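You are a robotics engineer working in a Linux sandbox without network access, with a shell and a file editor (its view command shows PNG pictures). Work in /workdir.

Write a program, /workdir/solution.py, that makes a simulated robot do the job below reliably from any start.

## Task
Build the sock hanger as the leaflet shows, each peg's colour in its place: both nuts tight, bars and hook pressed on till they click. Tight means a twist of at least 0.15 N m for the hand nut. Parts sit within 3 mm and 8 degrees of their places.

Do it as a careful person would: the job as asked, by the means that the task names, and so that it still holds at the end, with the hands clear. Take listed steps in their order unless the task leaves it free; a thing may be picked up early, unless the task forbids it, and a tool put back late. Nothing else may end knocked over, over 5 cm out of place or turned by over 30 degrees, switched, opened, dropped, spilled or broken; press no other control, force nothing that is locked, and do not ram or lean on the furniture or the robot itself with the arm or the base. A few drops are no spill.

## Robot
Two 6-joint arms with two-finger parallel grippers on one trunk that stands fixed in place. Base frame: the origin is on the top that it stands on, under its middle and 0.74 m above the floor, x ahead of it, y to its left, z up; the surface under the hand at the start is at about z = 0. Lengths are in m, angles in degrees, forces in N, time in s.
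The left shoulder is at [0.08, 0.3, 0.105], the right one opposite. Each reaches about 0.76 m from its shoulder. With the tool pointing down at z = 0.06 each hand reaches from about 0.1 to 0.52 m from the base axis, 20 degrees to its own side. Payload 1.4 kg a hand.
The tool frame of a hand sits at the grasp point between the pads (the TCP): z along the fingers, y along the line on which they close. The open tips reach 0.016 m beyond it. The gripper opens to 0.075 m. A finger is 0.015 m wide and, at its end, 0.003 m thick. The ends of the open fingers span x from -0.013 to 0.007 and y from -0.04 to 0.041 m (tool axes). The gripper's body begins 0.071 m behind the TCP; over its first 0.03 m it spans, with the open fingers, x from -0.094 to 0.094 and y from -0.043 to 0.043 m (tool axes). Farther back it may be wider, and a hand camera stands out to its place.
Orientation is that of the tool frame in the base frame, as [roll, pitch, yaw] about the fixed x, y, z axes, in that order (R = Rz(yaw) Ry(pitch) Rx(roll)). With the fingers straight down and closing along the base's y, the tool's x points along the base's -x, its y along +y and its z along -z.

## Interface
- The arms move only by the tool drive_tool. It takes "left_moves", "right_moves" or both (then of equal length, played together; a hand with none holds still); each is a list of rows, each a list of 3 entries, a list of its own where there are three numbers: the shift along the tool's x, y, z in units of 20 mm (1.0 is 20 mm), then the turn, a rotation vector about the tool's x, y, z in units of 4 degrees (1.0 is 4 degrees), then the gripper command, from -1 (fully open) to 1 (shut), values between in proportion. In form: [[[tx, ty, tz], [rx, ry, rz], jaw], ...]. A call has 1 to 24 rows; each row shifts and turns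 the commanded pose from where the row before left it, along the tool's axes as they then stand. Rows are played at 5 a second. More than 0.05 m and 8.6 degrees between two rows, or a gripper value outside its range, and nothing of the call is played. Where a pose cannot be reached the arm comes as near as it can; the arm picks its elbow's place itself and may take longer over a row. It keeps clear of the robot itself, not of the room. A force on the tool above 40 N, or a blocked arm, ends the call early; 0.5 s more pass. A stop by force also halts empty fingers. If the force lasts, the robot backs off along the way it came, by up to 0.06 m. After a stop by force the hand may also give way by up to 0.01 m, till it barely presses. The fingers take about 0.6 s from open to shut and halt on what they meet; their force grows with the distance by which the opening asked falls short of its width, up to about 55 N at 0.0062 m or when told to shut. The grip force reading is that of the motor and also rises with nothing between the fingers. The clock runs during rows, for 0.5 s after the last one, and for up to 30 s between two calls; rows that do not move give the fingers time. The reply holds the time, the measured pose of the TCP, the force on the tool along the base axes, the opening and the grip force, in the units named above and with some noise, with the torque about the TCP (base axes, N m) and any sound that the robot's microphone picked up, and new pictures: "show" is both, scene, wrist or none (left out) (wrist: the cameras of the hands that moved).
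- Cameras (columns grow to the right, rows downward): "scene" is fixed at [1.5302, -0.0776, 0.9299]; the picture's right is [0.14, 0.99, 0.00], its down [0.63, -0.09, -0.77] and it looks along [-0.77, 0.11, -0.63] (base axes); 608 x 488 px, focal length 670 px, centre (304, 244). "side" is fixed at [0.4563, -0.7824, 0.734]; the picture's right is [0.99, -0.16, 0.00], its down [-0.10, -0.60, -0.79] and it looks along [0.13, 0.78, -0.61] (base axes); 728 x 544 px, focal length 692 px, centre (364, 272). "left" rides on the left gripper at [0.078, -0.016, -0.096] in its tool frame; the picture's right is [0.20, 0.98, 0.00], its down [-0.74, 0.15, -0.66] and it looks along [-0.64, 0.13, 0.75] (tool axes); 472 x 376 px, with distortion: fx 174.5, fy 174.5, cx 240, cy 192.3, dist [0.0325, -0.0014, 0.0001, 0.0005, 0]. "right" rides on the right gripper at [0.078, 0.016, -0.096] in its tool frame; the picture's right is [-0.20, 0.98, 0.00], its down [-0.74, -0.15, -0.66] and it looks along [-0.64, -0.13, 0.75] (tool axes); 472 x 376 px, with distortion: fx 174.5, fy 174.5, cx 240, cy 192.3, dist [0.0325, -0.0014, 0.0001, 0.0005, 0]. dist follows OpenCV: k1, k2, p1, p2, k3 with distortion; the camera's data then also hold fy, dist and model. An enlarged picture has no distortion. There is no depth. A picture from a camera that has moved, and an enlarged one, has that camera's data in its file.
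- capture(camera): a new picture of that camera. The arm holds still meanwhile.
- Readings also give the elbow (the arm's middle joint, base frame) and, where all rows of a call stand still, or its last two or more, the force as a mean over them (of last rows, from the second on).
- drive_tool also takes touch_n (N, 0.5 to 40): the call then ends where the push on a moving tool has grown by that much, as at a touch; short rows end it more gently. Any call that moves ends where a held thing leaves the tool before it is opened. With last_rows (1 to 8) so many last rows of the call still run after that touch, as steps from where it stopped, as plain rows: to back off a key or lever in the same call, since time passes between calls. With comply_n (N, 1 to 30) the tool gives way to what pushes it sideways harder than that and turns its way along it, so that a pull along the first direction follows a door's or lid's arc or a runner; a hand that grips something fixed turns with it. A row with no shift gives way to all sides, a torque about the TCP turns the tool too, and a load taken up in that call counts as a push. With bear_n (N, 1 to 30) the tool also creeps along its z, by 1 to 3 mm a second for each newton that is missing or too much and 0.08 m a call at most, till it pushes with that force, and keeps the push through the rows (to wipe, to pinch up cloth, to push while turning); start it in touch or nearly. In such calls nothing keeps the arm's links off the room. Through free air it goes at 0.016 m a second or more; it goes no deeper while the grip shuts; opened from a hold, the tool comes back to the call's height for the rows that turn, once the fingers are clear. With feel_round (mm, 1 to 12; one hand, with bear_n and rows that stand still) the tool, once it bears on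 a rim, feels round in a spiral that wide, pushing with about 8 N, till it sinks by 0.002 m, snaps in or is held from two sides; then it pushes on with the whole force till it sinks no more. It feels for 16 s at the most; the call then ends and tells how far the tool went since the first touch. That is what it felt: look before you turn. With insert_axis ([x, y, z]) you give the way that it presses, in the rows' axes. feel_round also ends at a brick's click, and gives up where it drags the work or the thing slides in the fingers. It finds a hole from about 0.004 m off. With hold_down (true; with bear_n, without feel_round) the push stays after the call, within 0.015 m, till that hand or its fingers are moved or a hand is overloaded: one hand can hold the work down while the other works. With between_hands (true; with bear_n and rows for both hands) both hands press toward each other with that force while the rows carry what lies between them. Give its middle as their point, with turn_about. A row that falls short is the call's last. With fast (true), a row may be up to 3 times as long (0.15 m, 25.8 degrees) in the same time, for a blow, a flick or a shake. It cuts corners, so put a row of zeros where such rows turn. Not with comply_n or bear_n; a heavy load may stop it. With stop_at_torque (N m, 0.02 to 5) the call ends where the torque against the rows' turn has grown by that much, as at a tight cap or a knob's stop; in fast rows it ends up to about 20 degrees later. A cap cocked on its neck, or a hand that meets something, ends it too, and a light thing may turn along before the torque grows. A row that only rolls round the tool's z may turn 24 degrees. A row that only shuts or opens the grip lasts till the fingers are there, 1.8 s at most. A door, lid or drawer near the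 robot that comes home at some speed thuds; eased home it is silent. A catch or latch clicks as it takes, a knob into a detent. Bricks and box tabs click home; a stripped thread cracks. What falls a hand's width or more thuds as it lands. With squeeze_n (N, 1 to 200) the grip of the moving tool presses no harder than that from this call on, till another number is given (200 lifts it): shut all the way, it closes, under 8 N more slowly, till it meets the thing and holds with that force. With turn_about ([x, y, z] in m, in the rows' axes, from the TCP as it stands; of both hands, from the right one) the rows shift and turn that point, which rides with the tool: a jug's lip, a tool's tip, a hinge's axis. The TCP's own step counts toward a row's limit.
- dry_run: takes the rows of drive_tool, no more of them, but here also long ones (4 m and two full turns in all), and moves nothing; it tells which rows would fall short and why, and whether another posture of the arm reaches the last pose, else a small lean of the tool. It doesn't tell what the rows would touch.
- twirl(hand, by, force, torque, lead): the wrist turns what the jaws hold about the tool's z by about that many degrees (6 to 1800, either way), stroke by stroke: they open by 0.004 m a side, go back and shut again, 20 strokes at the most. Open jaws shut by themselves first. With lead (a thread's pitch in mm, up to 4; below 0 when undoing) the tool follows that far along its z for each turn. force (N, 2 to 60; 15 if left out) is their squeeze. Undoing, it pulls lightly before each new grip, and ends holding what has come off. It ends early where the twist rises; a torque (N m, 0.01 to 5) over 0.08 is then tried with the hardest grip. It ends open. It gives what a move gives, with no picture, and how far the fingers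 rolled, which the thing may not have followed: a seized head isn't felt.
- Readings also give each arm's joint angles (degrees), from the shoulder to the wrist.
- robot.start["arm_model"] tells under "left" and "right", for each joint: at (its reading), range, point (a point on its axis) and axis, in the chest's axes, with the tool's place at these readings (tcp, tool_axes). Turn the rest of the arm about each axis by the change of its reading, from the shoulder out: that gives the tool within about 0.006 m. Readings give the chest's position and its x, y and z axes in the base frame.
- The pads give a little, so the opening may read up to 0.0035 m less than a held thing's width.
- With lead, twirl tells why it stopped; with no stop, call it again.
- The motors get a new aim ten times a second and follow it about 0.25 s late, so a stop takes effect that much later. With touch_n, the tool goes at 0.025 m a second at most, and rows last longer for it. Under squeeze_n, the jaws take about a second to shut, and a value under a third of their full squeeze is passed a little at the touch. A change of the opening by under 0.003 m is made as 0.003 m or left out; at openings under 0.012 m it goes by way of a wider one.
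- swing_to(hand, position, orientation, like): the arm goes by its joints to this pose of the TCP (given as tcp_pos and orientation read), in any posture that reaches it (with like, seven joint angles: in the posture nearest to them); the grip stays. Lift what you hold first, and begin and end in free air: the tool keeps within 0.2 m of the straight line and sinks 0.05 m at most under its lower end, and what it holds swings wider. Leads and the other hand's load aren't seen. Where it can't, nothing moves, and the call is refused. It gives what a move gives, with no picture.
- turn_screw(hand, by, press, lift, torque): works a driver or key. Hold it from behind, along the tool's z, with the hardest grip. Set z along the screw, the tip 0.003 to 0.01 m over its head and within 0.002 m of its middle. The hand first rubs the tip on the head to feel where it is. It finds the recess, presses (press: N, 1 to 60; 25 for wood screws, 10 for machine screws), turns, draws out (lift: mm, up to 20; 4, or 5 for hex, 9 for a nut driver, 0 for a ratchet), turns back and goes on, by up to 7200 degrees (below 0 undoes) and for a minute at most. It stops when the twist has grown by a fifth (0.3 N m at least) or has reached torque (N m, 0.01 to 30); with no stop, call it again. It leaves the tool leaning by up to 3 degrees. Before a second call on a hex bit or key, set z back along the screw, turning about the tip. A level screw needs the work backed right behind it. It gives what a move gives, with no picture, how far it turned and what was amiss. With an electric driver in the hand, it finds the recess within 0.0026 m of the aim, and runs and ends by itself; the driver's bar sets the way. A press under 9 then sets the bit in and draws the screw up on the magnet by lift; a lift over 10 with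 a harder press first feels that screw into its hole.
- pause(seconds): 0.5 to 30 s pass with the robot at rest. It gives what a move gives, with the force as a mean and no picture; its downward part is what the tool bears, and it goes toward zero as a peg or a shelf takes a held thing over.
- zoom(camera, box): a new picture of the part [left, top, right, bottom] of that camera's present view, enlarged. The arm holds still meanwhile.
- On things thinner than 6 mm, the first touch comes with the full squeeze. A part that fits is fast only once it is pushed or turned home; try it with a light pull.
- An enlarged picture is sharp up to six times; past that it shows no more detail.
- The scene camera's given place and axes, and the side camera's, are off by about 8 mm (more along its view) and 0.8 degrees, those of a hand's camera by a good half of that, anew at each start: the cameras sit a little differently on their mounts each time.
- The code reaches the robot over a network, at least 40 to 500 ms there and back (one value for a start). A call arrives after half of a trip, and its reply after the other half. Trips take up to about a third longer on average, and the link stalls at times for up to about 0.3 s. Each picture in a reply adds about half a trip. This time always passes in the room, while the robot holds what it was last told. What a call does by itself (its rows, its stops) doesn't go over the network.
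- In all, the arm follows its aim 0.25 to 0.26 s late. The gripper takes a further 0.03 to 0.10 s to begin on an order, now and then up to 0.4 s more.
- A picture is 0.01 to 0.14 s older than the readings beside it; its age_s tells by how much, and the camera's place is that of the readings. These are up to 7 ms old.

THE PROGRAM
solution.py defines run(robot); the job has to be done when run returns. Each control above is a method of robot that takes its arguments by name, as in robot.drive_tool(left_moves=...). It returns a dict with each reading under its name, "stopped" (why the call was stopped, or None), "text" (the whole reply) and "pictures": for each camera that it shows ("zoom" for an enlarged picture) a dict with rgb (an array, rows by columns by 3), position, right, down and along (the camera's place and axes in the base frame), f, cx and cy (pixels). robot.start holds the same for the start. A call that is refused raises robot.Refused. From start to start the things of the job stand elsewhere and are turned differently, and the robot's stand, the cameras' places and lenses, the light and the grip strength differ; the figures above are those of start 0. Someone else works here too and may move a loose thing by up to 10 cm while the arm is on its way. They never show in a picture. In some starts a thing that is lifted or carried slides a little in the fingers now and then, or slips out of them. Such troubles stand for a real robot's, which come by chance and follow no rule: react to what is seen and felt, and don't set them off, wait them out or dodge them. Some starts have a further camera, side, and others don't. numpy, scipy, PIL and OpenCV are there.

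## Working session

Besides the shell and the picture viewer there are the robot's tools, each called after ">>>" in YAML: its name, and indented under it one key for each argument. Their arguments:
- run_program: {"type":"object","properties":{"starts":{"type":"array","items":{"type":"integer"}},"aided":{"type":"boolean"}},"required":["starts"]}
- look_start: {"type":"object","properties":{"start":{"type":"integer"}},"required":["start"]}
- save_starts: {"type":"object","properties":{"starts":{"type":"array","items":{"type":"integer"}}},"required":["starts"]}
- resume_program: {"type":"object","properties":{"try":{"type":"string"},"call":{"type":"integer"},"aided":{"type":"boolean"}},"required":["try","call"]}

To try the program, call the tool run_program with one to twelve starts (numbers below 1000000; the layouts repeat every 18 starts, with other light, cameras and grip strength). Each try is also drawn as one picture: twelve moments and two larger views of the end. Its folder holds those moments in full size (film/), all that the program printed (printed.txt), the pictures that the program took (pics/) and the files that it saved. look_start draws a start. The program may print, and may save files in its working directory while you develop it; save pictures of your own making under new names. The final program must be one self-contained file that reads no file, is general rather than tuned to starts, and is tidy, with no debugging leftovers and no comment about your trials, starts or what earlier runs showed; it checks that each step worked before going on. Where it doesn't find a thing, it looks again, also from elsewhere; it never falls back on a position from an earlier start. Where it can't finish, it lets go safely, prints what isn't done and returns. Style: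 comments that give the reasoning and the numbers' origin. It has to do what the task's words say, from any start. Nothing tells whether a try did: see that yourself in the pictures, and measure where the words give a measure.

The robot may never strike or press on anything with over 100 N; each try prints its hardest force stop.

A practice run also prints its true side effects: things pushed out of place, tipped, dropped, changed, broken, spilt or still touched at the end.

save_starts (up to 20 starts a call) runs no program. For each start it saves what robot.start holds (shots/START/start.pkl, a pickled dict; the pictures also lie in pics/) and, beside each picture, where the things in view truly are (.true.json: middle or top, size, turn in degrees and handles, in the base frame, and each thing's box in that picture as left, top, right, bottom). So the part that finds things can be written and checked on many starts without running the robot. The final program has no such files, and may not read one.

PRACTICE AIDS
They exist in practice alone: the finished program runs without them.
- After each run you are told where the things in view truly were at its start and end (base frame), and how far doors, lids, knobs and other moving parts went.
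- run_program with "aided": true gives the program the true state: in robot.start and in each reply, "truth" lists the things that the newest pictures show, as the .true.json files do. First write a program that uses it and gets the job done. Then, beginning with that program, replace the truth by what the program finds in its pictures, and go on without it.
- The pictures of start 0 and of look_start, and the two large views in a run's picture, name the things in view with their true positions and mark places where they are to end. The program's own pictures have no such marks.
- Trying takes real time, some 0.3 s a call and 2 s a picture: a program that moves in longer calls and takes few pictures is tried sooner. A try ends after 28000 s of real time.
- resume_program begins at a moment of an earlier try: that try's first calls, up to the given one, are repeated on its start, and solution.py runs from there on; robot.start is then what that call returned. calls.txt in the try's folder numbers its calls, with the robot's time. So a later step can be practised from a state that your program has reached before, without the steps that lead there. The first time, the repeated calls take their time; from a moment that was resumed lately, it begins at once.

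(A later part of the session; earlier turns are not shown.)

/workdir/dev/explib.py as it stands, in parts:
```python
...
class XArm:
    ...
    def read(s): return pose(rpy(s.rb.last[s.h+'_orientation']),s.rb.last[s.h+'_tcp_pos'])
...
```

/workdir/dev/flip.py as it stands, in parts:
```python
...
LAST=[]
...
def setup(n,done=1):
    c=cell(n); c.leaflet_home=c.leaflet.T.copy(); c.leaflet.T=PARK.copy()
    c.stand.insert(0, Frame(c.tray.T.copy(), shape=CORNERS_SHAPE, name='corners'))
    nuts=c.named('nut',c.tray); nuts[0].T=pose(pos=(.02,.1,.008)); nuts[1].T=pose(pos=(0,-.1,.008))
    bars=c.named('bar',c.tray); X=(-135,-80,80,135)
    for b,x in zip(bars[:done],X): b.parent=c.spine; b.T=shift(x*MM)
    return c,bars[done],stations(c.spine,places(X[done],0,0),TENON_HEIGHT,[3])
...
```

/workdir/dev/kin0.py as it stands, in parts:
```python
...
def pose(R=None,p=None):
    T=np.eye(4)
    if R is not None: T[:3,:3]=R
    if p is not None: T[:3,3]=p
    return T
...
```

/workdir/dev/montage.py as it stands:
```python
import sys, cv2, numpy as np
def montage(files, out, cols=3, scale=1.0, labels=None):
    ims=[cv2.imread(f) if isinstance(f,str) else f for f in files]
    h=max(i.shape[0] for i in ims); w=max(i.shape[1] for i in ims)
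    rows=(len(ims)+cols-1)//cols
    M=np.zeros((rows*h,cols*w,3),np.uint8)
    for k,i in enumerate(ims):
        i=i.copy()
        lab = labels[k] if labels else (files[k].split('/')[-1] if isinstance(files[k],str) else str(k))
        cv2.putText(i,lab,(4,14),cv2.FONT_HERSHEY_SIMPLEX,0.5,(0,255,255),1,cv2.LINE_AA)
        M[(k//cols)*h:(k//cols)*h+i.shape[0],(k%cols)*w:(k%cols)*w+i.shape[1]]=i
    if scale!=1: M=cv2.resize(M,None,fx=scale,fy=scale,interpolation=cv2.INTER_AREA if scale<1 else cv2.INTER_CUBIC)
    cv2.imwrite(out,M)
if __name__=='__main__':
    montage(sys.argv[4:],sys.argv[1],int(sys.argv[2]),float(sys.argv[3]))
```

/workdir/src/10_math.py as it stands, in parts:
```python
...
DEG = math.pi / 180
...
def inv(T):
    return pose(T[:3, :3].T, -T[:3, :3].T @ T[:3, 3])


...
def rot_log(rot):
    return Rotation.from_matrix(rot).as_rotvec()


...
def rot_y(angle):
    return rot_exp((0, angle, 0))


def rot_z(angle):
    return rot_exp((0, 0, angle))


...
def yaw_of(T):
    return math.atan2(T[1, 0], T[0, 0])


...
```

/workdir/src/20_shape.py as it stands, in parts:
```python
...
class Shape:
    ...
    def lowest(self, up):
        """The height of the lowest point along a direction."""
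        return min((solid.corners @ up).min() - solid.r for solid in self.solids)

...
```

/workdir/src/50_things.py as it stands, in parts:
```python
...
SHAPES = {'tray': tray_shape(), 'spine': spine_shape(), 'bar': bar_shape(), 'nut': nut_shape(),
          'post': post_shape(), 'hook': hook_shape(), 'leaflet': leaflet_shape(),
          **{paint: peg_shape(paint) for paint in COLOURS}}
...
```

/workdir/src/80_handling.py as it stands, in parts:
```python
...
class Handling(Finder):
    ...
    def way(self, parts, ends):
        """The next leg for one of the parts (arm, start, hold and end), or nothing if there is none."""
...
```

```bash
cd /workdir; sed -n 380,712p src/80_handling.py
```

```text
    def carrying(self, arm, T):
        """The tool's pose that has the load at T."""
        return T @ inv(arm.load.T)

    def grip(self, arm, part, hold, hard=True):
        """The part is found again from just above it, as it may have been moved meanwhile."""
        self.travel(arm, arm.hover(part.world() @ hold.reach), hold.opening)
        region = cube((part.world() @ hold.T)[:3, 3], 0.06)
        if part.parent is self.tray:
            free, part.cov = [part], spread((2, 2, 0.5), (0.3, 0.3, 1.5)) if lean_of(part.T) < 0.5 * DEG else spread(2, 3)
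        else:  # a bar that is not yet pressed home can turn by some 3 degrees on its tenon
            free, part.cov, self.spine.cov = [part, self.spine], spread((0.3, 0.3, 0.8), (1, 1, 2)), spine_doubt()
        if not self.keep(self.look(arm, region, free, part), part):
            raise Trouble(f'the {part} is not where it was')
        T = part.world() @ hold.reach
        arm.slide(arm.raised(T, 5 * MM))
        self.keep(self.look(arm, region, attempts=2))
        arm.settle(T)
        say('  grip', (arm.hand.T - T)[:3, 3] @ KIT[:3, :3] * 1e3)
        arm.set_jaws(0, 7)  # slowly at first, or a long part that the jaws turn is flung round
        if hard:
            arm.set_jaws(0, 200)
        if not -4.2 * MM < arm.width - hold.width < 3 * MM:  # the pads give by up to 3.5 mm
            raise Trouble(f'the jaws did not close on the {part}')

    def take(self, arm, start, hold):
        """A peg can wedge in its slot and take the tray along. So it is drawn out in a grip so light that it
        can turn between the pads, and by stages; if the hand stays behind, it is let down again."""
        part, stages = start.part, (0.018, 0.036) if start.entry > 0.03 else ()
        self.grip(arm, part, hold, hard=not stages)
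        self.attach(arm, part, hold)
        T = arm.hand.T
        for height in stages:
            arm.slide(shift(z=height) @ T)
            say('  lift', height, (arm.hand.T - T)[:3, 3] @ KIT[:3, :3] * 1e3, pose_step(T, arm.hand.T)[3:] / DEG, arm.force)
            if np.linalg.norm(pose_step(T, arm.hand.T)[3:]) > 4 * DEG:
                arm.slide(T, 0.3, free=False)
                self.detach(arm, start.base)
                raise Trouble(f'the {part} sticks in its slot')
        arm.slide(shift(z=start.rise) @ T if start.entry else arm.raised(T, start.rise))
        if stages:
            arm.set_jaws(0, 200)

    # --- placing

    def watch(self, arm, base, point, doubt=1.0, cameras=1, pressed=False):
        """Finds the load in the hand, and the hand against what is to take it."""
        part, holders = arm.load, base.chain()[:-2]
        base.cov = spread(0.2, (0.1, 0.1, 0.25))
        self.spine.cov = spine_doubt(part) + pressed * spread((0, 0, 1.4), (1, 0.25, 0))
        self.tray.cov = spread((0.2, 0.2, 1.4), 0.05)
        firm, loose = spread(doubt, doubt), slid(part, 5, 9) + spread(1, 1)
        free = [part] + (holders or [self.tray] * pressed)
        for part.cov, attempts in ((firm, 1), (loose, 2 if pressed else 4)):
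            fit = self.look(arm, cube(point, 0.045), free, part, cameras, pressed, attempts)
            if not pressed and not fit.shows(part, 0.75, fit.views[0]):
                fit = fit.insist(part, [firm] + 4 * [loose])
            if fit.agrees() and fit.shows(part, 0.6):
                return fit
            fit.undo()
        raise Trouble(f'the {part} is not seen in the hand')

    def eased(self, arm, T):
        """The tool's pose that has the load at T. A peg's tip has so much play that the peg may lean
        about it, if that eases the arm."""
        if arm.load.name not in COLOURS:
            return self.carrying(arm, T)
        tip, axis = shift(z=-PEG_LENGTH * MM), arm.load.T[1, :3]
        leans = np.array([0, -1, 1, -2, 2, -3, 3, -4, 4, -5, 5, -6, 6])
        tools = np.array([self.carrying(arm, T @ tip @ pose(rot_exp(axis * lean * DEG)) @ inv(tip)) for lean in leans])
        return tools[np.argmin(self.strain(arm, tools[:, None]) + (leans / (1.5 + abs(axis[0]))) ** 2)]

    def enter(self, arm, end):
        """Lowers the load a little way into its place. Each move scatters by about as much as the
        parts have play, so it may take some tries. The arm is so soft that a miss does no harm,
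        and a look shows by how much it missed."""
        part, base, aside, mark = arm.load, end.base, np.zeros(2), np.zeros(2)
        tip = -PEG_LENGTH * MM * UP * (part.name in COLOURS)
        mouth = apply(base.world() @ end.goal, 0.5 * end.entry * UP)
        shallow = end.entry - end.drop < 0.01
        deep = 6 * MM if shallow else 3.5 * MM  # a part that is let go less far in can tip off

        def over(height):
            """The load keeps the lean that it needs at 7 mm and above."""
            T = self.eased(arm, base.world() @ shift(*aside + mark, end.entry + max(height, 7 * MM)) @ end.goal)
            return shift(*base.world()[:3, 2] * min(height - 7 * MM, 0)) @ T

        def stands():
            return apply(inv(base.world()) @ part.world(), tip) - apply(end.goal, tip) - end.entry * UP

        def peck(cameras):
            """Where the load is seen to get. The joints trail by about as much as it is to go in, so the aim is
            lowered till the hand has come down, and again if the load is seen to stick near the mouth."""
            for depth in (7, 10, 12, 15) if shallow else (7, 11, 15):
                arm.nudge(over(-depth * MM), free=False)
                if stands()[2] < -3.5 * MM or depth == 15:
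                    say('  read', stands() * 1e3)
                    fit = self.watch(arm, base, mouth, cameras=cameras, pressed=True)
                    seen = stands()
                    say('  peck', depth, 'seen', seen * 1e3, pose_step(base.world() @ end.goal, part.world())[3:] / DEG, 'base', pose_step(fit.priors[-1], fit.free[-1].T) * MMD)
                    fit.undo()
                    if not -deep < seen[2] < -0.7 * MM:
                        break
            return seen

        self.travel(arm, over(APPROACH))
        try:
            self.keep(self.watch(arm, base, mouth, 2.5, cameras=1 + (part.name == 'bar')))  # the hand's camera sees a bar end on
        except Trouble:
            if not isinstance(end, Pivot):  # a bar that hangs steeply shows badly, but its foot needs no exact place
                raise
        if end.entry == 0:
            return arm.slide(over(-MM), 0.3, free=False)
        for attempt in range(18):
            # A view can be off by 2 mm, so later tries use all cameras, and their mark spirals outward.
            cameras, mark = 1 + (attempt > 0), 0.65 * MM * math.sqrt(max(attempt - 2, 0)) * rot_z(2.4 * attempt)[:2, 0]
            arm.nudge(over(7 * MM))
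            if attempt % 4 == 1 or attempt == 0 or part.name in COLOURS:
                self.keep(self.watch(arm, base, mouth, cameras=cameras))
            say('  over', stands() * 1e3, 'aside', aside * 1e3, 'roll', round(rot_log(self.spine.T[:3, :3])[0] / DEG, 1), 'crook', round(crook(arm.q) / DEG))
            seen = peck(cameras)
            if seen[2] < 0.5 * MM - deep:
                break
            aside -= np.clip(seen[:2] - mark, -3 * MM, 3 * MM) * max(0.6 - 0.1 * attempt, 0.3)
        else:
            raise Trouble(f'the {part} did not go in')
        if not shallow:
            T = self.carrying(arm, end.world())
            arm.slide(T if arm.kin.margin(arm.joints(T)) > 0 else self.eased(arm, end.world()), 0.3, free=False)
        say('  down', pose_step(base.world() @ end.goal, part.world()) * MMD, arm.force)

    def leave(self, arm, end):
        """Sets the load in its place, lets it go and looks at it."""
        part = arm.load
        self.enter(arm, end)
        self.detach(arm, end.base)
        part.T = end.goal.copy()
        if isinstance(end, Pivot):
            arm.set_jaws(0, 7)
            arm.follow(arm.joints(end.sweep(arm.hand.T, 40)), 0.35, free=False)
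            part.T = end.spot.goal @ shift(y=0.01)
        self.back_off(arm, opening_for(arm.held + 2 * MM))
        self.check(arm, part)

    def back_off(self, arm, opening):
        """Opens and rises; drawing back too, unless the hand's camera would then catch on something."""
        arm.bear()
        arm.set_jaws(max(opening, arm.width))
        ways = [arm.hover(arm.hand.T, back * MM) for back in (8, 3, -2, -7)]
        gaps = [self.gaps(arm, arm.line(arm.hand.T, T)[1:], arm.width, reach=6 * MM).min() for T in ways]
        with contextlib.suppress(Trouble):
            arm.slide(ways[np.argmax(np.array(gaps) - 0.3 * MM * np.arange(len(ways)))])

    def check(self, arm, part):
        """Looks whether a part that was just let go sits about where it is thought to."""
        loose = [self.spine] if self.spine in part.chain() else []
        part.cov = spread((1, 1, 4), 1.5) if loose else standing(1.5, 2) if lean_of(part.T) < DEG else spread(2, 4)
        self.spine.cov = spine_doubt(part)
        fit = self.look(arm, cube(apply(part.world(), part.shape.middle), 0.06), [part] + loose, part)
        say(part.name, pose_step(fit.priors[-1 - len(loose)], part.T) * MMD, 'spine', pose_step(shift(z=.088), self.spine.T) * MMD)
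        if not self.keep(fit, part):
            raise Trouble(f'the {part} is not where it was left')

    def sits(self, part, end):
        """Whether a part is at an end: nuts and push fits stay up on their mates till they are driven home."""
        miss = pose_step(end.base.world() @ end.goal, part.world())
        if part.name == 'nut':
            miss[3:] = lean_of(inv(end.base.world()) @ part.world()), 0, 0
        slack = 3 * MM if end.entry else 8 * MM  # the task allows 3 mm and 8 degrees; on the mat it matters less
        level = -4 * MM < miss[2] < PROUD.get(part.name, 3) * MM
        return level and np.hypot(*miss[:2]) < slack and np.linalg.norm(miss[3:]) < 8 * DEG

    # --- mishaps

    def lower(self, arm):
        """Lowers whatever the hand still holds till it touches, so that it can be let go. The joints' friction
        can pass for a touch, so a stop counts only where something is known to be near."""
        with contextlib.suppress(Trouble):
            for _ in range(8 if arm.load else 0):
                T = arm.load.world()
                arm.slide(shift(z=-T[2, 3] - arm.load.shape.lowest(T[2, :3])) @ arm.hand.T, 0.3, free=False, touch_n=6)
                if self.gaps(arm, arm.joints()[None], arm.width, load=arm.load).min() < 6 * MM:
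                    break
        if arm.load is not None:
            self.detach(arm, ROOM)

    def unload(self, arm, start=None):
        """Draws the load clear of things and leaves it where it can be taken anew, if need be just as it
        hangs or as it lay before. Returns whether it was then seen there."""
        part = arm.load
        back = [Station(start.base, start.goal)] if start and start.entry == 0 else []
        try:
            for _ in range(5):
                if self.gaps(arm, arm.joints()[None], arm.width, load=part).min() < 6 * MM:
                    arm.slide(arm.raised(arm.hand.T, 0.015), 0.3)
            level = [station for station in back if lean_of(station.goal) < DEG]
            self.leave(arm, self.easiest(arm, level + self.relays(part.name)))
            return True
        except Trouble as trouble:
            trouble.report()
            say('TROUBLE2', trouble)
        with contextlib.suppress(Trouble):
            if arm.load is not None:
                rots = [(inv(self.tray.T) @ thing.world())[:3, :3] for thing in [part] + back]
                spot = self.easiest(arm, back + [spot for rot in rots for spot in self.spots(part.name, rot)])
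                self.travel(arm, self.carrying(arm, shift(z=APPROACH) @ spot.world()))
        self.lower(arm)
        self.back_off(arm, opening_for(arm.held + 0.01))
        return False

    def relocate(self, part):
        """Finds a part anew; it may be in its place, or part of the way in."""
        heights = np.arange(PROUD.get(part.name, 1)) * MM
        seats = [(end.base, shift(z=height) @ end.goal) for end in self.ends[part] for height in heights]
        self.refind(part, seats + [(part.parent, part.T)])

    def bring(self, parts, ends):
        """Brings one of the parts to one of the ends, whatever goes wrong on the way, and returns it."""
        begun = []
        for _ in range(24):
            for part, end in itertools.product(parts, ends):
                if self.sits(part, end):
                    part.T, part.parent, self.ends[part] = inv(end.base.world()) @ part.world(), end.base, ends
                    return part
            way = self.way(begun, ends) or self.way([part for part in parts if part not in begun], ends)
            if not way:
                raise Trouble(f'neither arm can take the {parts[0]} to its place')
            arm, start, hold, end = way
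            part = start.part
            begun, self.ends[part] = [part], ends
            try:
                self.rest(self.other(arm))
                self.take(arm, start, hold)
                self.leave(arm, end)
                if hold not in HOLDS[part.name] or (end in ends and not self.sits(part, end)):
                    self.relocate(part)  # it may have toppled either way
            except Trouble as trouble:
                trouble.report()
                say('TROUBLE', trouble)
                hold.cost += 2  # so that the same mishap isn't met again and again
                if hold not in HOLDS[part.name]:
                    self.mishaps.append(start.world() @ hold.reach if arm.load is None else end.world() @ hold.T)
                if arm.load is None:
                    self.back_off(arm, hold.opening)
                    self.relocate(part)
                elif not self.unload(arm, start):
                    self.relocate(part)
        raise Trouble(f'the {parts[0]} did not get to its place')

    def restore(self, part):
        """Makes sure that a part which was brought to its place is still there."""
        self.relocate(part)
        self.bring([part], self.ends[part])

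    # --- pressing

    def press_hold(self, arm, part, urge):
        """A hold in which the arm is at ease and, the more so the greater the urge, strong."""
        def merit(hold):
            strain = self.full_strain(arm, Station(part.parent, part.T, -APPROACH, part=part), hold)
            if strain == math.inf:
                return -strain
            return urge * arm.strength(arm.joints(part.world() @ hold.T), inv(hold.T)[:3, 3]) - strain - hold.cost

        best, hold = best_of([(merit(hold), hold) for hold in PRESS_HOLDS[part.name]])
        if best == -math.inf:
            raise Trouble(f'the {arm.side} arm can\'t get at the {part} to press it')
        say('press', arm.side, part.name, tilt(hold.T)[:2], round(best, 1), arm.strength(arm.joints(part.world() @ hold.T), inv(hold.T)[:3, 3]), round(crook(arm.joints(part.world() @ hold.T)) / DEG))
        return hold

    def press(self, team, urge):
        """Each arm of a team pushes its part home till it snaps; meanwhile the other one bears down
        a little as a counterweight."""
        pushes, holds = {}, {arm: self.press_hold(arm, part, urge) for arm, part in team.items()}
        for arm in self.arms:
            if arm not in team:
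                self.rest(arm)
        try:
            for arm, part in team.items():
                self.grip(arm, part, holds[arm])
                pushes[part] = Push(arm, apply(part.world(), 0.005 * UP), wrap(yaw_of(part.T), math.pi))
            for force in (1.5, 4):  # both arms sink the tray together, by steps
                for push in pushes.values():
                    push.to(force)
            for part, push in pushes.items():
                push.home(part in self.fast)
            for force in (1.5, 0):
                for push in pushes.values():
                    push.to(force)
        finally:
            self.fast |= {part for part, push in pushes.items() if push.snapped}
            for arm in team:
                arm.bear()
                arm.set_jaws(holds[arm].opening)
            for arm in team:
                self.back_off(arm, holds[arm].opening)

    # --- turning

    def stroke(self, arm, nut, stud):
        """The longest clockwise stroke round a nut, as tool poses about the foot of its stud.
        The wrist can't stand upright this far out, so the slanting hand has to swing round the stud."""
        headings = math.degrees(math.atan2(*(stud - arm.kin.base)[1::-1])) + np.arange(90, -91, -3)
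        best = []
        for tilt in range(45, 66, 4):
            tools = np.array([grasp(np.array([0, 0, PLATE + 11]), heading, tilt) for heading in headings])
            joints = arm.joints(shift(*stud) @ tools)
            free = (arm.kin.margin(joints) > 5 * DEG) & (crook(joints) > 42 * DEG)  # a straighter arm scatters in height
            if free.any():
                gaps = self.gaps(arm, joints[free], NUT_OPENING, [nut] + self.other(arm).bodies(), reach=0.012)
                free[free] = gaps.min(1) > 4 * MM
            for run in np.split(np.arange(len(tools)), np.nonzero(np.diff(free))[0] + 1):
                if free[run[0]] and len(run) > len(best) + 1:
                    best = tools[run]
        return best

    def turn(self, arm, tools, squeeze, pace, **options):
        """One stroke: grips, turns, opens and swings back. Returns how far it turned, and whether the twist stopped it."""
        arm.settle(tools[0], 2 * MM, 4)
        arm.set_jaws(0, squeeze)
        if abs(arm.width - 0.0205) > 2.5 * MM:  # its head is 22 mm wide, and the pads give
            arm.set_jaws(NUT_OPENING)
            raise Trouble('the jaws did not close on the nut')
        start = arm.hand.T
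        arm.bear(1.2 * UP)  # else the scatter in height could lift the light hanger off its cradle
        reply = arm.follow(arm.joints(tools @ inv(tools[0]) @ start), pace, free=False, **options)
        turned = -yaw_of(arm.hand.T @ inv(start))
        say('  turn', squeeze, round(turned / DEG), arm.width, reply['stopped'], [k for k in reply if k.startswith('stop')])
        arm.bear()
        arm.set_jaws(NUT_OPENING)
        arm.follow(arm.joints(tools[:max(2, round(turned / (3 * DEG)) + 1)][::-1]), 1.25)
        return turned, 'the torque grew' in str(reply['stopped'])
```

```bash
cd /workdir; cat src/85_job.py; cat dev/flip.py
```

```text
# ---------------------------------------------------------------- the job

def stations(base, goals, entry=0, drops=(0,)):
    """Ends for a part. Letting it go higher up (mm), to slide down the rest, is a last resort."""
    return [Station(base, goal, entry * MM, drop * MM, drop / 7) for goal in goals for drop in drops]


ANY_TURN = range(0, 360, 20)


class Job(Handling):
    # --- the leaflet

    def fit_leaflet(self, cameras, doubt):
        self.leaflet.cov = doubt
        region = cube(apply(self.leaflet.world(), self.leaflet.shape.middle), (0.23, 0.23, 0.16))
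        fit = self.fit([(camera, region) for camera in cameras], [self.leaflet], self.things, 2)
        say('leaflet', pose_step(KIT, self.leaflet.world()) * MMD)
        return fit

    def see_leaflet(self, arm, doubt):
        """The hand's camera is so near the board that its view may not fit; then the fixed ones have to do."""
        return any(self.keep(self.fit_leaflet(cameras, doubt), self.leaflet, 0.55)
                   for cameras in (self.fixed + [arm.camera], self.fixed))

    def check_leaflet_held(self, arm):
        """The board is too thin for the jaws' reading to tell, and it may slide in them. The views can't
        tell that from an error of the arm, so the arm isn't calibrated by them."""
        for doubt in (slid(self.leaflet, 6, 5) + spread(3, 1), spread(20, 8)):
            fit = self.fit_leaflet(self.fixed, doubt)
            T = self.leaflet.world()
            fit.undo()
            if fit.agrees() and fit.shows(self.leaflet, 0.55) and T[2, 3] > 0.008:
                self.leaflet.T = inv(arm.hand.T) @ T
                return
        raise Trouble('the leaflet is not seen in the hand')

    def carry_leaflet(self, arm, hold, goal):
        """It is carried slowly and nearly upright, as it hangs from the grip by a long lever."""
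        leaflet, start = self.leaflet, self.leaflet.T
        arm.slide(start @ hold.reach)
        arm.settle(start @ hold.reach, tries=2)
        arm.set_jaws(0, 200)
        self.attach(arm, leaflet, hold)
        arm.bear(-2.75 * UP, apply(leaflet.T, (0, -0.085, 0.08)))  # its weight, at its centre of mass
        arm.slide(self.carrying(arm, shift(z=0.03) @ start), 0.3, free=False)
        self.check_leaflet_held(arm)
        self.travel(arm, shift(z=0.06) @ goal @ hold.T, pace=0.45, room=0.025, lean=18 * DEG)
        self.check_leaflet_held(arm)
        arm.slide(self.carrying(arm, shift(z=0.02) @ goal), 0.3)
        arm.slide(self.carrying(arm, shift(z=-0.006) @ goal), 0.2, free=False)
        arm.bear()
        arm.nudge(arm.hand.T, free=False)  # so that the hand doesn't sink on as it opens
        self.detach(arm, ROOM)
        leaflet.T = goal.copy()

    def shift_leaflet(self, arm, hold, goal):
        """Whatever happens, the hand leaves along the board, as any other way would push it off its place."""
        self.travel(arm, self.leaflet.T @ hold.hover, hold.opening)
        if not self.see_leaflet(arm, standing(5, 1)):
            raise Trouble('the leaflet is not where it was')
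        if self.leaflet_home is None:
            self.leaflet_home = self.leaflet.T
        try:
            self.carry_leaflet(arm, hold, goal)
        finally:
            self.lower(arm)
            arm.set_jaws(hold.opening)
            arm.slide(arm.hand.T @ inv(hold.T) @ hold.hover)
        if not self.see_leaflet(arm, standing(6, 2)):
            raise Trouble('the leaflet is not where it was left')

    def refind_leaflet(self):
        last, steps = self.leaflet.world(), self.random.standard_normal((60, 3)) * np.linspace(0, 1, 60)[:, None]
        guesses = poses(turns(2, yaw_of(last) + 15 * DEG * steps[:, 2]), (last[:3, 3] + 0.06 * steps) * (1, 1, 0))
        self.things.remove(self.leaflet)
        if self.find_leaflet(self.fixed, 0.55, guesses):
            return True
        self.things.append(self.leaflet)
        return False

    def parking(self):
        """Places on the table's corner beside the left arm, with the leaflet's centre of mass 5 cm inside the edges."""
        return [pose(rot_z(turn * DEG), apply(self.arms[0].base(), (x, y, 0)) * (1, 1, 0)) @ shift(y=0.085)
                for turn, x, y in ((11, 0.152, 0.568), (15, 0.15, 0.575))]

    def move_leaflet(self, goals):
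        """Brings it to one of the goals, the first if it can be; the limits are well inside the task's 5 cm and 30 degrees."""
        arm = self.arms[0]
        ends, relays = ([Station(ROOM, T, 0.045, cost=2 * rank) for rank, T in enumerate(Ts)] for Ts in (goals, self.parking()))
        self.rest(self.other(arm))
        for _ in range(6):
            way = self.plan([self.leaflet], ends, HOLDS['leaflet'], arms=[arm])
            if len(way) == 1:
                way = self.plan([self.leaflet], ends, HOLDS['leaflet'], relays, [arm])
            if len(way) == 1:
                break
            *_, hold, end = way
            try:
                self.shift_leaflet(arm, hold, end.goal)
            except Trouble as trouble:
                trouble.report()
                say('TROUBLE', trouble)
                hold.cost += 2
                if not self.refind_leaflet():
                    continue
            miss = pose_step(end.goal, self.leaflet.T)
            if end in ends and np.linalg.norm(miss[:2]) < 0.02 and abs(miss[5]) < 6 * DEG:
                return
        raise Trouble('the leaflet could not be moved')

    # --- the steps

    def read_leaflet(self):
        cameras = self.fixed
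        for attempt in range(3):
            if attempt:
                cameras = self.look_across()
                self.see_leaflet(self.arms[0], standing(10, 3))
            self.colours = next(filter(None, map(self.read_colours, cameras)), None)
            if self.colours:
                return
        raise Trouble('the leaflet can\'t be read')

    def park_leaflet(self):
        """The leaflet stands between the right arm and the tray, so it waits beside the left arm."""
        self.move_leaflet(self.parking())

    def return_leaflet(self):
        """If it stood very askew, at the end of the arm's reach, it is set back a little straighter."""
        straighter = pose(rot_z(-0.5 * yaw_of(inv(self.tray.T) @ self.leaflet_home)))
        self.move_leaflet([self.leaflet_home, self.leaflet_home @ shift(y=-0.09) @ straighter @ shift(y=0.09)])
        self.leaflet_home = None

    def set_out_nuts(self):
        """Once the bars are on, an arm gets at a nut only in the gap between the inner bars, on its own side."""
        nuts = self.named('nut', self.tray)
        for x, y in ((20, 100), (0, -100)):
            nut = min(nuts, key=lambda nut: np.hypot(*(nut.T[:2, 3] / MM - (x, y))))
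            nuts.remove(nut)
            if np.hypot(*(nut.T[:2, 3] / MM - (x, y))) > 15:
                self.bring([nut], stations(self.tray, places(x, y, MAT_TOP, ANY_TURN)))

    def put_bars(self):
        """Two looks at the tray calibrate the right arm first. Then the bars go on from the far end."""
        clues = []
        for x in (-0.02, 0.2):
            clues += self.hand_clues(self.arms[1:], apply(self.tray.T, (x, 0, 0.05)), 0.13, clues)
        self.bars = [self.bring(self.named('bar', self.tray), stations(self.spine, places(x, 0, 0), TENON_HEIGHT, [3]))
                     for x in (-TENONS[1], -TENONS[0], TENONS[0], TENONS[1])]

    def press_home(self, team):
        """Presses till each part has clicked, each time in a stronger hold, and looks at them."""
        for attempt in range(4):
            try:
                self.press(team, 0.5 * (1 + attempt))
                self.refit_tray()
                for arm, part in team.items():
                    part.T[2, 3] = self.ends[part][0].goal[2, 3] if part in self.fast else part.T[2, 3]
                    part.T[:3, :3] = rot_z(round(yaw_of(part.T) / math.pi) * math.pi)
                    self.check(arm, part)
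            except Trouble as trouble:
                trouble.report()
                say('TROUBLE', trouble)
                for part in set(team.values()) - self.fast:
                    self.restore(part)
            if self.fast.issuperset(team.values()):
                return
        raise Trouble('no click was heard')

    def press_bars(self):
        """The spine would tip in its cradle if an outer bar were pressed alone."""
        left, right = self.arms
        for team in ({right: self.bars[3], left: self.bars[0]}, {right: self.bars[2]}, {right: self.bars[1]}):
            self.press_home(team)

    def put_post(self):
        self.bring(self.named('post', self.tray), stations(self.spine, places(0, 0, 0), STUD_HEIGHT, [1]))

    def tighten(self, nut):
        """Runs a nut down in a light grip, counting the turns, and then twists it in a hard one till the
        wrist feels twice the twist that is asked for. The pads hold about 0.01 N m for each newton."""
        def stud():
            return shift(*apply(self.spine.world(), (math.copysign(STUD * MM, nut.T[0, 3]), 0, 0)))

        stroke, arm = max(((self.stroke(arm, nut, stud()[:3, 3]), arm) for arm in self.arms), key=lambda pair: len(pair[0]))
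        if len(stroke) < 8:
            raise Trouble('neither arm can turn the nut')
        to_go, stops, squeeze = (nut.T[2, 3] / MM - PLATE - 0.3) * 2 * math.pi, [], 40  # the pitch is 1 mm
        self.rest(self.other(arm))
        self.travel(arm, arm.hover(stud() @ stroke[0]), NUT_OPENING)
        try:
            for count in range(int(10 * 360 / (3 * len(stroke)))):
                if count % 5 == 0 or stops:
                    nut.cov, self.spine.cov = spread((0.3, 0.3, 1), 0.3), spine_doubt()
                    self.keep(self.look(arm, cube(nut.world()[:3, 3], 0.06), [nut, self.spine]))
                    say('nut', nut.T[:3, 3] * 1e3, round(to_go / DEG))
                if to_go > 0:
                    turned, _ = self.turn(arm, stud() @ stroke, 15, 1.25)
                else:
                    turned, stopped = self.turn(arm, stud() @ stroke, squeeze, 0.8, stop_at_torque=0.3)
                    stops.append(stopped)
                    squeeze += 5 * (to_go < -200 * DEG and not stopped)
                    if stops[-2:] == [True, True] or sum(stops) == 3:  # a single stop could be the joints' friction
                        self.fast.add(nut)
                        return
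                to_go -= turned
                nut.T[2, 3] = max(PLATE * MM, nut.T[2, 3] - turned / (2 * math.pi) * MM)
        finally:
            self.back_off(arm, NUT_OPENING)
            self.refit_tray()

    def put_nut(self, side):
        ends = stations(self.spine, places(side * STUD, 0, PLATE, ANY_TURN), STUD_HEIGHT - PLATE, [10])
        nut = self.bring(self.named('nut', self.tray), ends)
        for _ in range(3):
            try:
                self.tighten(nut)
            except Trouble as trouble:
                trouble.report()
                say('TROUBLE', trouble)
                self.restore(nut)
            if nut in self.fast:
                return
        raise Trouble('the nut did not get tight')

    def put_pegs(self, group):
        """A peg hangs in its eye by its head, so it can be let go a few millimetres above its place."""
        for x, y in EYES[group]:
            base, goals = self.spine, places(x, 0, 0)
            if y:
                base = min(self.bars, key=lambda bar: abs(bar.T[0, 3] - x * MM))
                goals = places(0, y * np.sign(base.T[0, 0]), BEAM)
            self.bring(self.named(self.colours[group], self.tray), stations(base, goals, PEG_LENGTH, (4, 11, 18, 25)))

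    def put_hook(self):
        ends = stations(self.spine, places(0, 0, COLUMN_TOP, [0]), POST_TOP - COLUMN_TOP, [5])
        self.press_home({self.arms[0]: self.bring(self.named('hook', self.tray), ends)})

    def clear_hands(self):
        for arm in self.arms:
            self.rest(arm)

    def look_over(self):
        """With the hands clear, makes sure that each part is still in its place."""
        self.clear_hands()
        region = apply(self.spine.world(), cube((0, 0, 0.02), (0.19, 0.1, 0.08)))
        self.spine.cov = spread(0.7, (2.5, 0.2, 0.2))
        self.keep(self.fit([(camera, region) for camera in self.fixed], [self.spine], self.kit()))
        for part in self.strays([part for part in self.ends if self.spine in part.chain()], region):
            self.restore(part)
        self.clear_hands()

    def give_up(self):
        """Leaves things as tidy as they can be left; one failure doesn't keep it from the rest."""
        for arm in self.arms:
                if arm.load is not None:
                    self.unload(arm)
            if self.leaflet_home is not None:
                self.return_leaflet()
            self.clear_hands()

    def steps(self):
        """The leaflet goes back before the hook goes on, as the hook would stand in its way."""
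        return [('finding the things', self.survey),
                ('reading the leaflet', self.read_leaflet),
                ('moving the leaflet aside', self.park_leaflet),
                ('setting out the nuts', self.set_out_nuts),
                ('setting the bars on the spine', self.put_bars),
                ('pressing the bars home', self.press_bars),
                ('setting the post on the studs', self.put_post),
                ('the first nut', lambda: self.put_nut(1)),
                ('the second nut', lambda: self.put_nut(-1)),
                ('the outer bars\' pegs', lambda: self.put_pegs(0)),
                ('the inner bars\' pegs', lambda: self.put_pegs(1)),
                ('the spine\'s pegs', lambda: self.put_pegs(2)),
                ('looking the hanger over', self.look_over),
                ('putting the leaflet back', self.return_leaflet),
                ('the hook', self.put_hook),
                ('the last look', self.look_over)]


def run(robot):
    job = Job(robot)
    steps = job.steps()
    try:
        while steps:
            steps[0][1]()
            steps.pop(0)
        print('The hanger is built.')
    except Exception as trouble:  # whatever it is, the hands are not to be left holding something
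        print(f'Stopped, as {trouble}. Not done:', ', '.join(what for what, _ in steps))
        job.give_up()
exec(open('/workdir/dev/sim.py').read())
LAST=[]
def say(*a): LAST[:]=a
def setup(n,done=1):
    c=cell(n); c.leaflet_home=c.leaflet.T.copy(); c.leaflet.T=PARK.copy()
    c.stand.insert(0, Frame(c.tray.T.copy(), shape=CORNERS_SHAPE, name='corners'))
    nuts=c.named('nut',c.tray); nuts[0].T=pose(pos=(.02,.1,.008)); nuts[1].T=pose(pos=(0,-.1,.008))
    bars=c.named('bar',c.tray); X=(-135,-80,80,135)
    for b,x in zip(bars[:done],X): b.parent=c.spine; b.T=shift(x*MM)
    return c,bars[done],stations(c.spine,places(X[done],0,0),TENON_HEIGHT,[3])
def tilt(T): return round(math.degrees(math.acos(-T[2,2]))),round(math.degrees(math.atan2(T[1,2],T[0,2])))
if __name__=='__main__':
    rng=np.random.default_rng(int(sys.argv[1])); OLD=len(sys.argv)>3
    for k in range(int(sys.argv[2])):
        n=int(rng.integers(18)); done=int(rng.integers(4)); c,bar,ends=setup(n,done)
        if k==0:
            c,bar,ends=setup(6,1); bar.T=inv(KIT)@pose(rot_z(116*DEG)@rot_y(math.pi),(.25,-.071,.014))
        elif k%2: bar.T=pose(rot_z(rng.normal()*6*DEG)@rot_y(math.pi),(rng.uniform(.22,.225+.04*done),rng.normal()*.01,.034))
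        else:
            sp=c.spots('bar',rot_y(math.pi)); bar.T=sp[rng.integers(len(sp))].goal.copy()
        t=time.process_time(); w=c.righting(bar,ends)
        print(n,done,(bar.T[:3,3]*1e3).round(),round(yaw_of(bar.T)/DEG),'%.1fs'%(time.process_time()-t),'NONE' if len(w)==1 else (type(w[4]).__name__,getattr(w[4],'pitch',''),getattr(w[4],'slope',''),LAST[2:]),flush=True)
```

```bash
cd /workdir; cat dev/sim.py; cat dev/build.sh; sed -n 2213p solution.py; grep -n "def sweep" -A2 solution.py; sed -n 1,132p src/50_things.py
```

```text
"""Offline cell with the known layout, no robot."""
exec(open('/workdir/dev/env.py').read())
LEAF=pickle.load(open('/workdir/dev/leaflets.pkl','rb'))
ROW=[['blue','yellow','yellow','blue','blue'],['yellow','red','blue','yellow','red']]
def kp(u,v,z,heading,tilt,roll=0): return KIT@pose(pointing(heading*DEG,tilt*DEG,roll*DEG),np.array([u,v,z])*MM)
class R0:
    class Refused(Exception): pass
def cell(n):
    r=R0(); r.start=pickle.load(open(f'/workdir/shots/{n}/start.pkl','rb')); c=(globals().get("Job") or Handling)(r)
    c.tray=c.add('tray',KIT.copy()); c.spine=c.add('spine',at(0,0,88))
    for i in range(4): c.add('bar',at(222.7+41*i,0,20))
    for r in (0,1):
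        for i in range(5): c.add(ROW[r][i],at(RACK_ROWS[r],46*(i-2),76))
    c.add('nut',at(30,100,8)); c.add('nut',at(-30,100,8)); c.add('post',at(-335.3,55,8,90)); c.add('hook',at(-335.2,-85,8))
    for t in c.things[1:]: t.T=inv(KIT)@t.T; t.parent=c.tray
    v=LEAF[n%18]; c.leaflet=c.add('leaflet',(v if isinstance(v,np.ndarray) else v[0]).copy())
    for a in c.arms: put(a,c.HOME[a.side])
    return c
def put(a,q,w=None):
    q=a.joints(q) if np.ndim(q)==2 else q
    a.q=a.reading_for(q); a.q=a.reading_for(q); a.place()
    if w is not None:
        a.width=w
        for f,s in zip(a.fingers,(-1,1)): f.T=shift(y=s*w/2)
def who(c,a,q,w,load=None):
    S=c.scene(); g0=c.gaps(a,q[None],w,ignore=S,load=load,reach=.03).min(); out={'own':round(g0*1e3,1)} if g0<.0299 else {}
    for b in S:
        g=c.gaps(a,q[None],w,ignore=[x for x in S if x is not b],load=load,reach=.03).min()
        if g<g0-1e-6: out[b.name+str(S.index(b))]=round(g*1e3,1)
    return {k:float(v) for k,v in out.items()}
PARK=pose(rot_z(11*DEG),(0.152,0.568,0))@shift(y=.085)
#!/bin/bash
# build.sh [experiment.py [checkpoint.pkl]]
cd /workdir
if [ -n "$1" ]; then cat src/*.py dev/hooks.py "$1" > solution.py; else cat src/*.py | grep -v '^\s*say(' > solution.py; fi
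if [ -n "$2" ]; then echo "CHECKPOINT='$(base64 -w0 $2)'" >> solution.py; fi
        pivots = [Pivot(spot, pitch, slope) for spot in self.spots('bar', np.eye(3)) for pitch in (45, 70) for slope in (55, 90, 125)]
2060:    def sweep(self, tool, count):
2061-        """Poses through which the tool goes on from here before it lets go."""
2062-        return []
--
2076:    def sweep(self, tool, count):
2077-        """The arc widens, so that the bar's foot is dragged along and can't jam. It ends with the tips 6 mm off the ground."""
2078-        foot, parts = self.base.world() @ self.foot, np.linspace(0, 1, count)


# ---------------------------------------------------------------- the things and the hand

# All sizes are in mm, measured on enlarged pictures. In the frames of the tray (the mat with
# its wooden holders) and of the spine, x runs along the spine, from the racks to the rails.
SPINE_TOP, MAT_TOP, RACK_TOP, RAIL_TOP = 88, 8, 76, 20
TENONS, STUD, SPINE_EYE, BAR_EYE, BAR_END, BEAM = (80, 135), 38, 170.1, 81.8, 94.7, 14
TENON_HEIGHT, STUD_HEIGHT, PLATE, COLUMN_TOP, POST_TOP = 10, 24, 7, 46, 59
PEG_LENGTH, PEG_HEAD, NUT_HEIGHT = 58, 15, 22
RACK_ROWS, RACK_PITCH = (-228, -272), 46
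COLOURS = ('blue', 'yellow', 'red')  # the pegs go by these names


def eye(x, y, z, wall, paint):
    return [box(x, (y[0], y[0] + wall), z, paint, 0.7), box(x, (y[1] - wall, y[1]), z, paint, 0.7),
            box((x[0], x[0] + wall), y, z, paint, 0.7), box((x[1] - wall, x[1]), y, z, paint, 0.7)]


def hole(x, z, radius):
    return rod((x, 0, z - 0.1), (x, 0, z + 0.02), radius, 'hole', lines='outline')


def tray_shape():
    solids = [box(about(0, 740), about(0, 255), (-3, MAT_TOP), 'mat', 3.5),
              box((-600, 470), (-450, 190), (-5, 0), 'table', lines='none')]
    for side in (-1, 1):
        block = about(side * 107.5, 16.2)
        solids += [box(block, about(0, 40.2), (MAT_TOP, SPINE_TOP - BEAM), 'wood', 0.5),
                   box(block, (10.35, 20.1), (71, 84), 'wood', 0.5), box(block, (-20.1, -10.35), (71, 84), 'wood', 0.5),
                   box((211.7, 358), about(side * 45, 10.6), (MAT_TOP, RAIL_TOP), 'wood', 0.5)]
        solids += [box(about(x, 20), (side * 118, side * 109.8), (MAT_TOP, 74), 'wood', 0.5) for x in RACK_ROWS]
    return Shape(solids + [box(about(x, 20.2), about(0, 236), (68, RACK_TOP), 'wood', 0.5) for x in RACK_ROWS])


def spine_shape():
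    solids = [box(about(0, 323), about(0, 20.6), (-BEAM, 0), 'white', 1.9)]
    for side in (-1, 1):
        solids += eye(about(side * SPINE_EYE, 19.4), about(0, 25.4), (-BEAM, 0), 3.7, 'white')
        x = side * STUD
        solids += [rod((x, 0, 0), (x, 0, 22.2), 2.9, 'brass'), rod((x, 0, 22.2), (x, 0, STUD_HEIGHT), 2.9, 'brass', 2)]
        for x in side * np.array(TENONS):
            solids += [box(about(x, 8), about(0, 8), (-1, 8), 'white', lines='outline'),
                       taper(about(x, 8), about(0, 8), 8, about(x, 6.3), about(0, 6.3), TENON_HEIGHT, 'white')]
    return Shape(solids)


def bar_shape():
    solids = [box(about(0, 12.9), about(0, 140), (0, BEAM), 'teal', 1.6),
              box(about(0, 17), about(0, 16.3), (0, BEAM), 'teal', 0.7)]
    for side in (-1, 1):
        solids += eye(about(0, 19.7), about(side * BAR_EYE, 25.7), (0, BEAM), 4, 'teal')
    return Shape(solids)


def peg_shape(paint):
    widths = [(17.3, 0), (17.3, 16.7), (11.4, 34.8), (13.15, 42.2), (7.65, PEG_LENGTH)]
    return Shape([box(about(0, 13.7), about(0, 23.6), (0, PEG_HEAD), paint, 1.8)] +
                 [taper(about(0, 10.3), about(0, w0), -z0, about(0, 10.3), about(0, w1), -z1, paint)
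                  for (w0, z0), (w1, z1) in zip(widths, widths[1:])])


def nut_shape():
    return Shape([rod((0, 0, 0), (0, 0, 7), 7.1, 'steel'), rod((0, 0, 7), (0, 0, 21), 11, 'orange', sides=24),
                  rod((0, 0, 21), (0, 0, NUT_HEIGHT), 11, 'orange', 10.2, sides=24), hole(0, NUT_HEIGHT, 3)])


def post_shape():
    return Shape([box(about(0, 100), about(0, 22.2), (0, PLATE), 'grey', 0.5),
                  rod((0, 0, PLATE), (0, 0, COLUMN_TOP), 7.5, 'grey'), rod((0, 0, COLUMN_TOP), (0, 0, 57.5), 5, 'grey'),
                  rod((0, 0, 57.5), (0, 0, POST_TOP), 5, 'grey', 4.1), hole(-STUD, PLATE, 3.4), hole(STUD, PLATE, 3.4)])


def hook_shape():
    bend = [(19.2 * math.cos(a), 0, 58.4 + 19.2 * math.sin(a)) for a in np.linspace(239.5, -21, 11) * DEG]
    wire = [(0, 0, 20.5), (0, 0, 33.2)] + bend
    return Shape([rod((0, 0, 0), (0, 0, 20.5), 11, 'white')] +
                 [rod(a, b, 4, 'white', sides=12, lines='outline') for a, b in zip(wire, wire[1:])])


# The leaflet's frame lies under the middle of its front edge, with y to the reader.
LEAFLET_WIDTH, LEAFLET_SLOPE, LEAFLET_DEPTH, BOARD = 423, 301, 191, 3
LEAFLET_BOARD = pose(rot_x(30 * DEG), (0, 0, 4 * MM))


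def leaflet_shape():
    board = box(about(0, LEAFLET_WIDTH), (-BOARD, 0), (0, LEAFLET_SLOPE), 'paper')
    return Shape([Solid(*np.split(apply(LEAFLET_BOARD, board.corners), 2), 'paper', lines='outline'),
                  box(about(0, 420), (-LEAFLET_DEPTH, -3), (0, 4), 'paper', lines='outline'),
                  *(taper(about(x, 3), (-182, -4), 4, about(x, 3), about(-117, 3), 196, 'paper', 'none') for x in (-130, 130))])


SHAPES = {'tray': tray_shape(), 'spine': spine_shape(), 'bar': bar_shape(), 'nut': nut_shape(),
          'post': post_shape(), 'hook': hook_shape(), 'leaflet': leaflet_shape(),
          **{paint: peg_shape(paint) for paint in COLOURS}}
SKINS = {name: shape.skin(0.03 if name == 'leaflet' else 0.008) for name, shape in SHAPES.items() if name != 'tray'}

# Sections of a finger along the tool's z: z, both ends in x, inner and outer face from the pad.
FINGER = [(13, -5.2, 6, 0.1, 2.1), (11, -7.3, 6.4, 0.2, 2.4), (-3, -19.8, 6.4, 0.4, 4.6),
          (-17, -32.5, 6.6, 1.2, 7.7), (-31, -44.5, 6.5, 2, 13.9), (-45, -61.6, 7, 3.3, 19.6),
          (-58, -95, 5, 4, 28), (-69, -95, 5, 4, 28)]
TIP, FULL_OPENING = 16, 75 * MM  # the tips touch things a little beyond where they are seen to end


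def finger_shape(side):
    rings = [np.array(oblong((x0, x1), (side * y0, side * y1), z)) * MM for z, x0, x1, y0, y1 in FINGER]
    return Shape([Solid(a, b, 'black', lines='outline' if b[0, 2] > -50 * MM else 'none')
                  for a, b in zip(rings, rings[1:])])


def palm_shape(mount):
    """The gripper's body, and the camera on its stalk: a 20 mm cube just behind the lens."""
    cube = box(about(0, 21), about(0, 21), about(-15.5, 21), 'black').corners
    return Shape([box((-95, 7), about(0, 90), (-88, -67), 'black', lines='none'),
                  rod((-44, 0, -88), (-44, 0, -195), 28.2, 'black', lines='outline'),
                  rod((-20, 0, -116), apply(mount, cube.mean(0)) / MM, 6, 'clear', sides=4, lines='none'),
                  Solid(*np.split(apply(mount, cube), 2), 'clear', lines='none')])


FINGER_SHAPES = {side: finger_shape(side) for side in (-1, 1)}
FINGER_SKINS = {side: np.r_[FINGER_SHAPES[side].skin(11 * MM),
                            np.array([(x, side * y, TIP) for x in (-5, 6) for y in (0, 3)]) * MM] for side in (-1, 1)}

# The arm's three links and its foot as round bars, and the post between the arms.
LINK_RADIUS = 0.046
LINK_SHAPES = [Shape([rod((0, 0, -30), (0, 0, length / MM + 30), LINK_RADIUS / MM, 'white', sides=8, lines='none')])
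               for length in (UPPER_ARM, FOREARM, WRIST)]
FOOT_SHAPE = Shape([rod((0, 0, -105), (0, 0, 0), 42, 'black', sides=8, lines='none'),
                    box(about(0, 69.4), about(0, 199), (-105.2, -104.5), 'black', lines='outline'),
                    box(about(0, 76), about(0, 204), (-105, -35), 'clear', lines='none')])
TRUNK_SHAPE = Shape([rod((0, 0, z0), (0, 0, z1), r0, 'black', r1, sides=12, lines='none')
                     for z0, z1, r0, r1 in ((0, 50, 51, 51), (50, 115, 46, 27), (115, 900, 22, 22))])
```

```bash
cd /workdir; ls runs | tail -15; for s in 2 8 10 5; do echo == $s; tail -12 runs/057_start$s/trace.txt | cut -c1-220; done
```

```text
056_start6
056_start7
056_start9
057_start0
057_start1
057_start10
057_start11
057_start12
057_start16
057_start2
057_start5
057_start6
057_start7
057_start8
057_start9
== 2
  File "solution.py", line 3051, in stages
    if n not in skip: t=time.process_time(); f(); checkpoint(c,n); say('cpu',round(time.process_time()-t))
                                             ~^^
  File "solution.py", line 2771, in put_bars
    self.bars = [self.bring(self.named('bar', self.tray), stations(self.spine, places(x, 0, 0), TENON_HEIGHT, [3]))
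                 ~~~~~~~~~~^^^^^^^^^^^^^^^^^^^^^^^^^^^^^^^^^^^^^^^^^^^^^^^^^^^^^^^^^^^^^^^^^^^^^^^^^^^^^^^^^^^^^^^^
  File "solution.py", line 3090, in bring
    return _bring(self,parts,ends)
  File "solution.py", line 2515, in bring
    raise Trouble(f'neither arm can take the {parts[0]} to its place')
<run_path>.Trouble: neither arm can take the bar to its place

== 8
  File "solution.py", line 3051, in stages
    if n not in skip: t=time.process_time(); f(); checkpoint(c,n); say('cpu',round(time.process_time()-t))
                                             ~^^
  File "solution.py", line 2771, in put_bars
    self.bars = [self.bring(self.named('bar', self.tray), stations(self.spine, places(x, 0, 0), TENON_HEIGHT, [3]))
                 ~~~~~~~~~~^^^^^^^^^^^^^^^^^^^^^^^^^^^^^^^^^^^^^^^^^^^^^^^^^^^^^^^^^^^^^^^^^^^^^^^^^^^^^^^^^^^^^^^^
  File "solution.py", line 3090, in bring
    return _bring(self,parts,ends)
  File "solution.py", line 2515, in bring
    raise Trouble(f'neither arm can take the {parts[0]} to its place')
<run_path>.Trouble: neither arm can take the bar to its place

== 10
  File "solution.py", line 3051, in stages
    if n not in skip: t=time.process_time(); f(); checkpoint(c,n); say('cpu',round(time.process_time()-t))
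                                             ~^^
  File "solution.py", line 2771, in put_bars
    self.bars = [self.bring(self.named('bar', self.tray), stations(self.spine, places(x, 0, 0), TENON_HEIGHT, [3]))
                 ~~~~~~~~~~^^^^^^^^^^^^^^^^^^^^^^^^^^^^^^^^^^^^^^^^^^^^^^^^^^^^^^^^^^^^^^^^^^^^^^^^^^^^^^^^^^^^^^^^
  File "solution.py", line 3090, in bring
    return _bring(self,parts,ends)
  File "solution.py", line 2515, in bring
    raise Trouble(f'neither arm can take the {parts[0]} to its place')
<run_path>.Trouble: neither arm can take the bar to its place

== 5
  File "solution.py", line 3051, in stages
    if n not in skip: t=time.process_time(); f(); checkpoint(c,n); say('cpu',round(time.process_time()-t))
                                             ~^^
  File "solution.py", line 2771, in put_bars
    self.bars = [self.bring(self.named('bar', self.tray), stations(self.spine, places(x, 0, 0), TENON_HEIGHT, [3]))
                 ~~~~~~~~~~^^^^^^^^^^^^^^^^^^^^^^^^^^^^^^^^^^^^^^^^^^^^^^^^^^^^^^^^^^^^^^^^^^^^^^^^^^^^^^^^^^^^^^^^
  File "solution.py", line 3090, in bring
    return _bring(self,parts,ends)
  File "solution.py", line 2515, in bring
    raise Trouble(f'neither arm can take the {parts[0]} to its place')
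<run_path>.Trouble: neither arm can take the bar to its place
```

```bash
cd /workdir; export OMP_NUM_THREADS=1 OPENBLAS_NUM_THREADS=1
cat > dev/far.py <<'EOF'
exec(open('/workdir/dev/flip.py').read().split("if __name__")[0])
rng=np.random.default_rng(int(sys.argv[1]))
for k in range(int(sys.argv[2])):
    n=int(rng.integers(18)); c,bar,ends=setup(n,3)
    u=rng.uniform(.365,.42); roll=[0,90,-90,180][rng.integers(4)]
    rot=rot_z(rng.normal()*10*DEG)@rot_y(roll*DEG)
    bar.T=pose(rot,(u,rng.normal()*.015,(0.008 if u<.375 else 0)-SHAPES['bar'].lowest(rot[2])))
    t=time.process_time(); w=c.way([bar],ends)
    if w: a=rot_log((inv(w[2].T)@w[2].reach)[:3,:3]); d=(w[0].side,round(np.linalg.norm(a)/DEG),round(w[2].opening*1e3),round(w[2].width*1e3),(w[2].T[:3,3]*1e3).round().tolist())
    print(n,roll,(bar.T[:3,3]*1e3).round(),round(yaw_of(bar.T)/DEG),'%.1fs'%(time.process_time()-t),'NONE' if not w else (d,LAST[2]),flush=True)
EOF
cat dev/env.py | head -30; timeout 550 python3 dev/far.py 1 16
```

```text
import sys,os,json,glob,pickle,time,itertools
SRC=sorted(glob.glob('/workdir/src/*.py'))
for _f in SRC: exec(compile(open(_f).read(),_f,'exec'))
np.set_printoptions(precision=2,suppress=True,linewidth=190)
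sys.path.insert(0,'/workdir/dev')
from montage import montage
KIT=pose(rot_z(-45*DEG),(0.5165,-0.0075,0))
def at(u,v,z,a=0): return KIT@pose(rot_z(a*DEG),np.array([u,v,z])*MM)
def loadpic(f):
    j=json.load(open(f[:-4]+'.json')); j['rgb']=cv2.imread(f)[:,:,::-1].copy()
    if 'dist' in j:
        K=np.array([[j['f'],0,j['cx']-.5],[0,j['fy'],j['cy']-.5],[0,0,1]]); j['rgb']=cv2.undistort(j['rgb'],K,np.array(j['dist']))
    return j
def overlay(view,bodies,scene,scale=1,spacing=3):
    im=cv2.resize(view.rgb[:,:,::-1].copy(),None,fx=scale,fy=scale,interpolation=cv2.INTER_CUBIC)
    scene=[b for b in scene if view.shows(b)]
    for b in bodies:
        if not view.shows(b): continue
        o=Outline(view,b,scene,spacing/scale)
        for (u,v),pl in zip(o.start,o.plain):
            im[min(int((v+.5)*scale),im.shape[0]-1),min(int((u+.5)*scale),im.shape[1]-1)]=(0,255,0) if pl else (255,0,255)
            if scale<=1: im[min(int((v+.5)*scale)+1,im.shape[0]-1),min(int((u+.5)*scale),im.shape[1]-1)]=(0,255,0) if pl else (255,0,255)
    return im
MMD=np.array([1e3]*3+[1/DEG]*3)
8 -90 [417. -20.  10.] 3 6.6s NONE
4 90 [388.   9.  10.] -5 5.9s NONE
11 -90 [367.   8.  18.] 0 8.0s (('right', 36, 28, 14, [7.0, -92.0, 7.0]), np.float32(89.8))
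14 90 [408.   9.  10.] -5 7.3s NONE
17 0 [387.  -4.   0.] -8 6.8s NONE
0 180 [380.  15.  14.] -167 10.1s NONE
13 180 [405.  -6.  14.] 178 7.3s NONE
13 0 [418.  32.   0.] -1 6.3s NONE
7 -90 [408.  10.  10.] 20 5.2s NONE
7 0 [394.   3.   0.] -16 7.2s NONE
8 -90 [412.  -1.  10.] -7 6.1s NONE
6 180 [393.   1.  14.] -179 9.8s NONE
0 0 [410.   5.   0.] 9 7.6s NONE
15 0 [409.  13.   0.] -5 7.7s NONE
3 180 [412. -19.  14.] 180 9.6s NONE
11 90 [365. -15.  18.] 3 6.5s (('right', 36, 28, 14, [-7.0, -92.0, 7.0]), np.float32(89.9))
```

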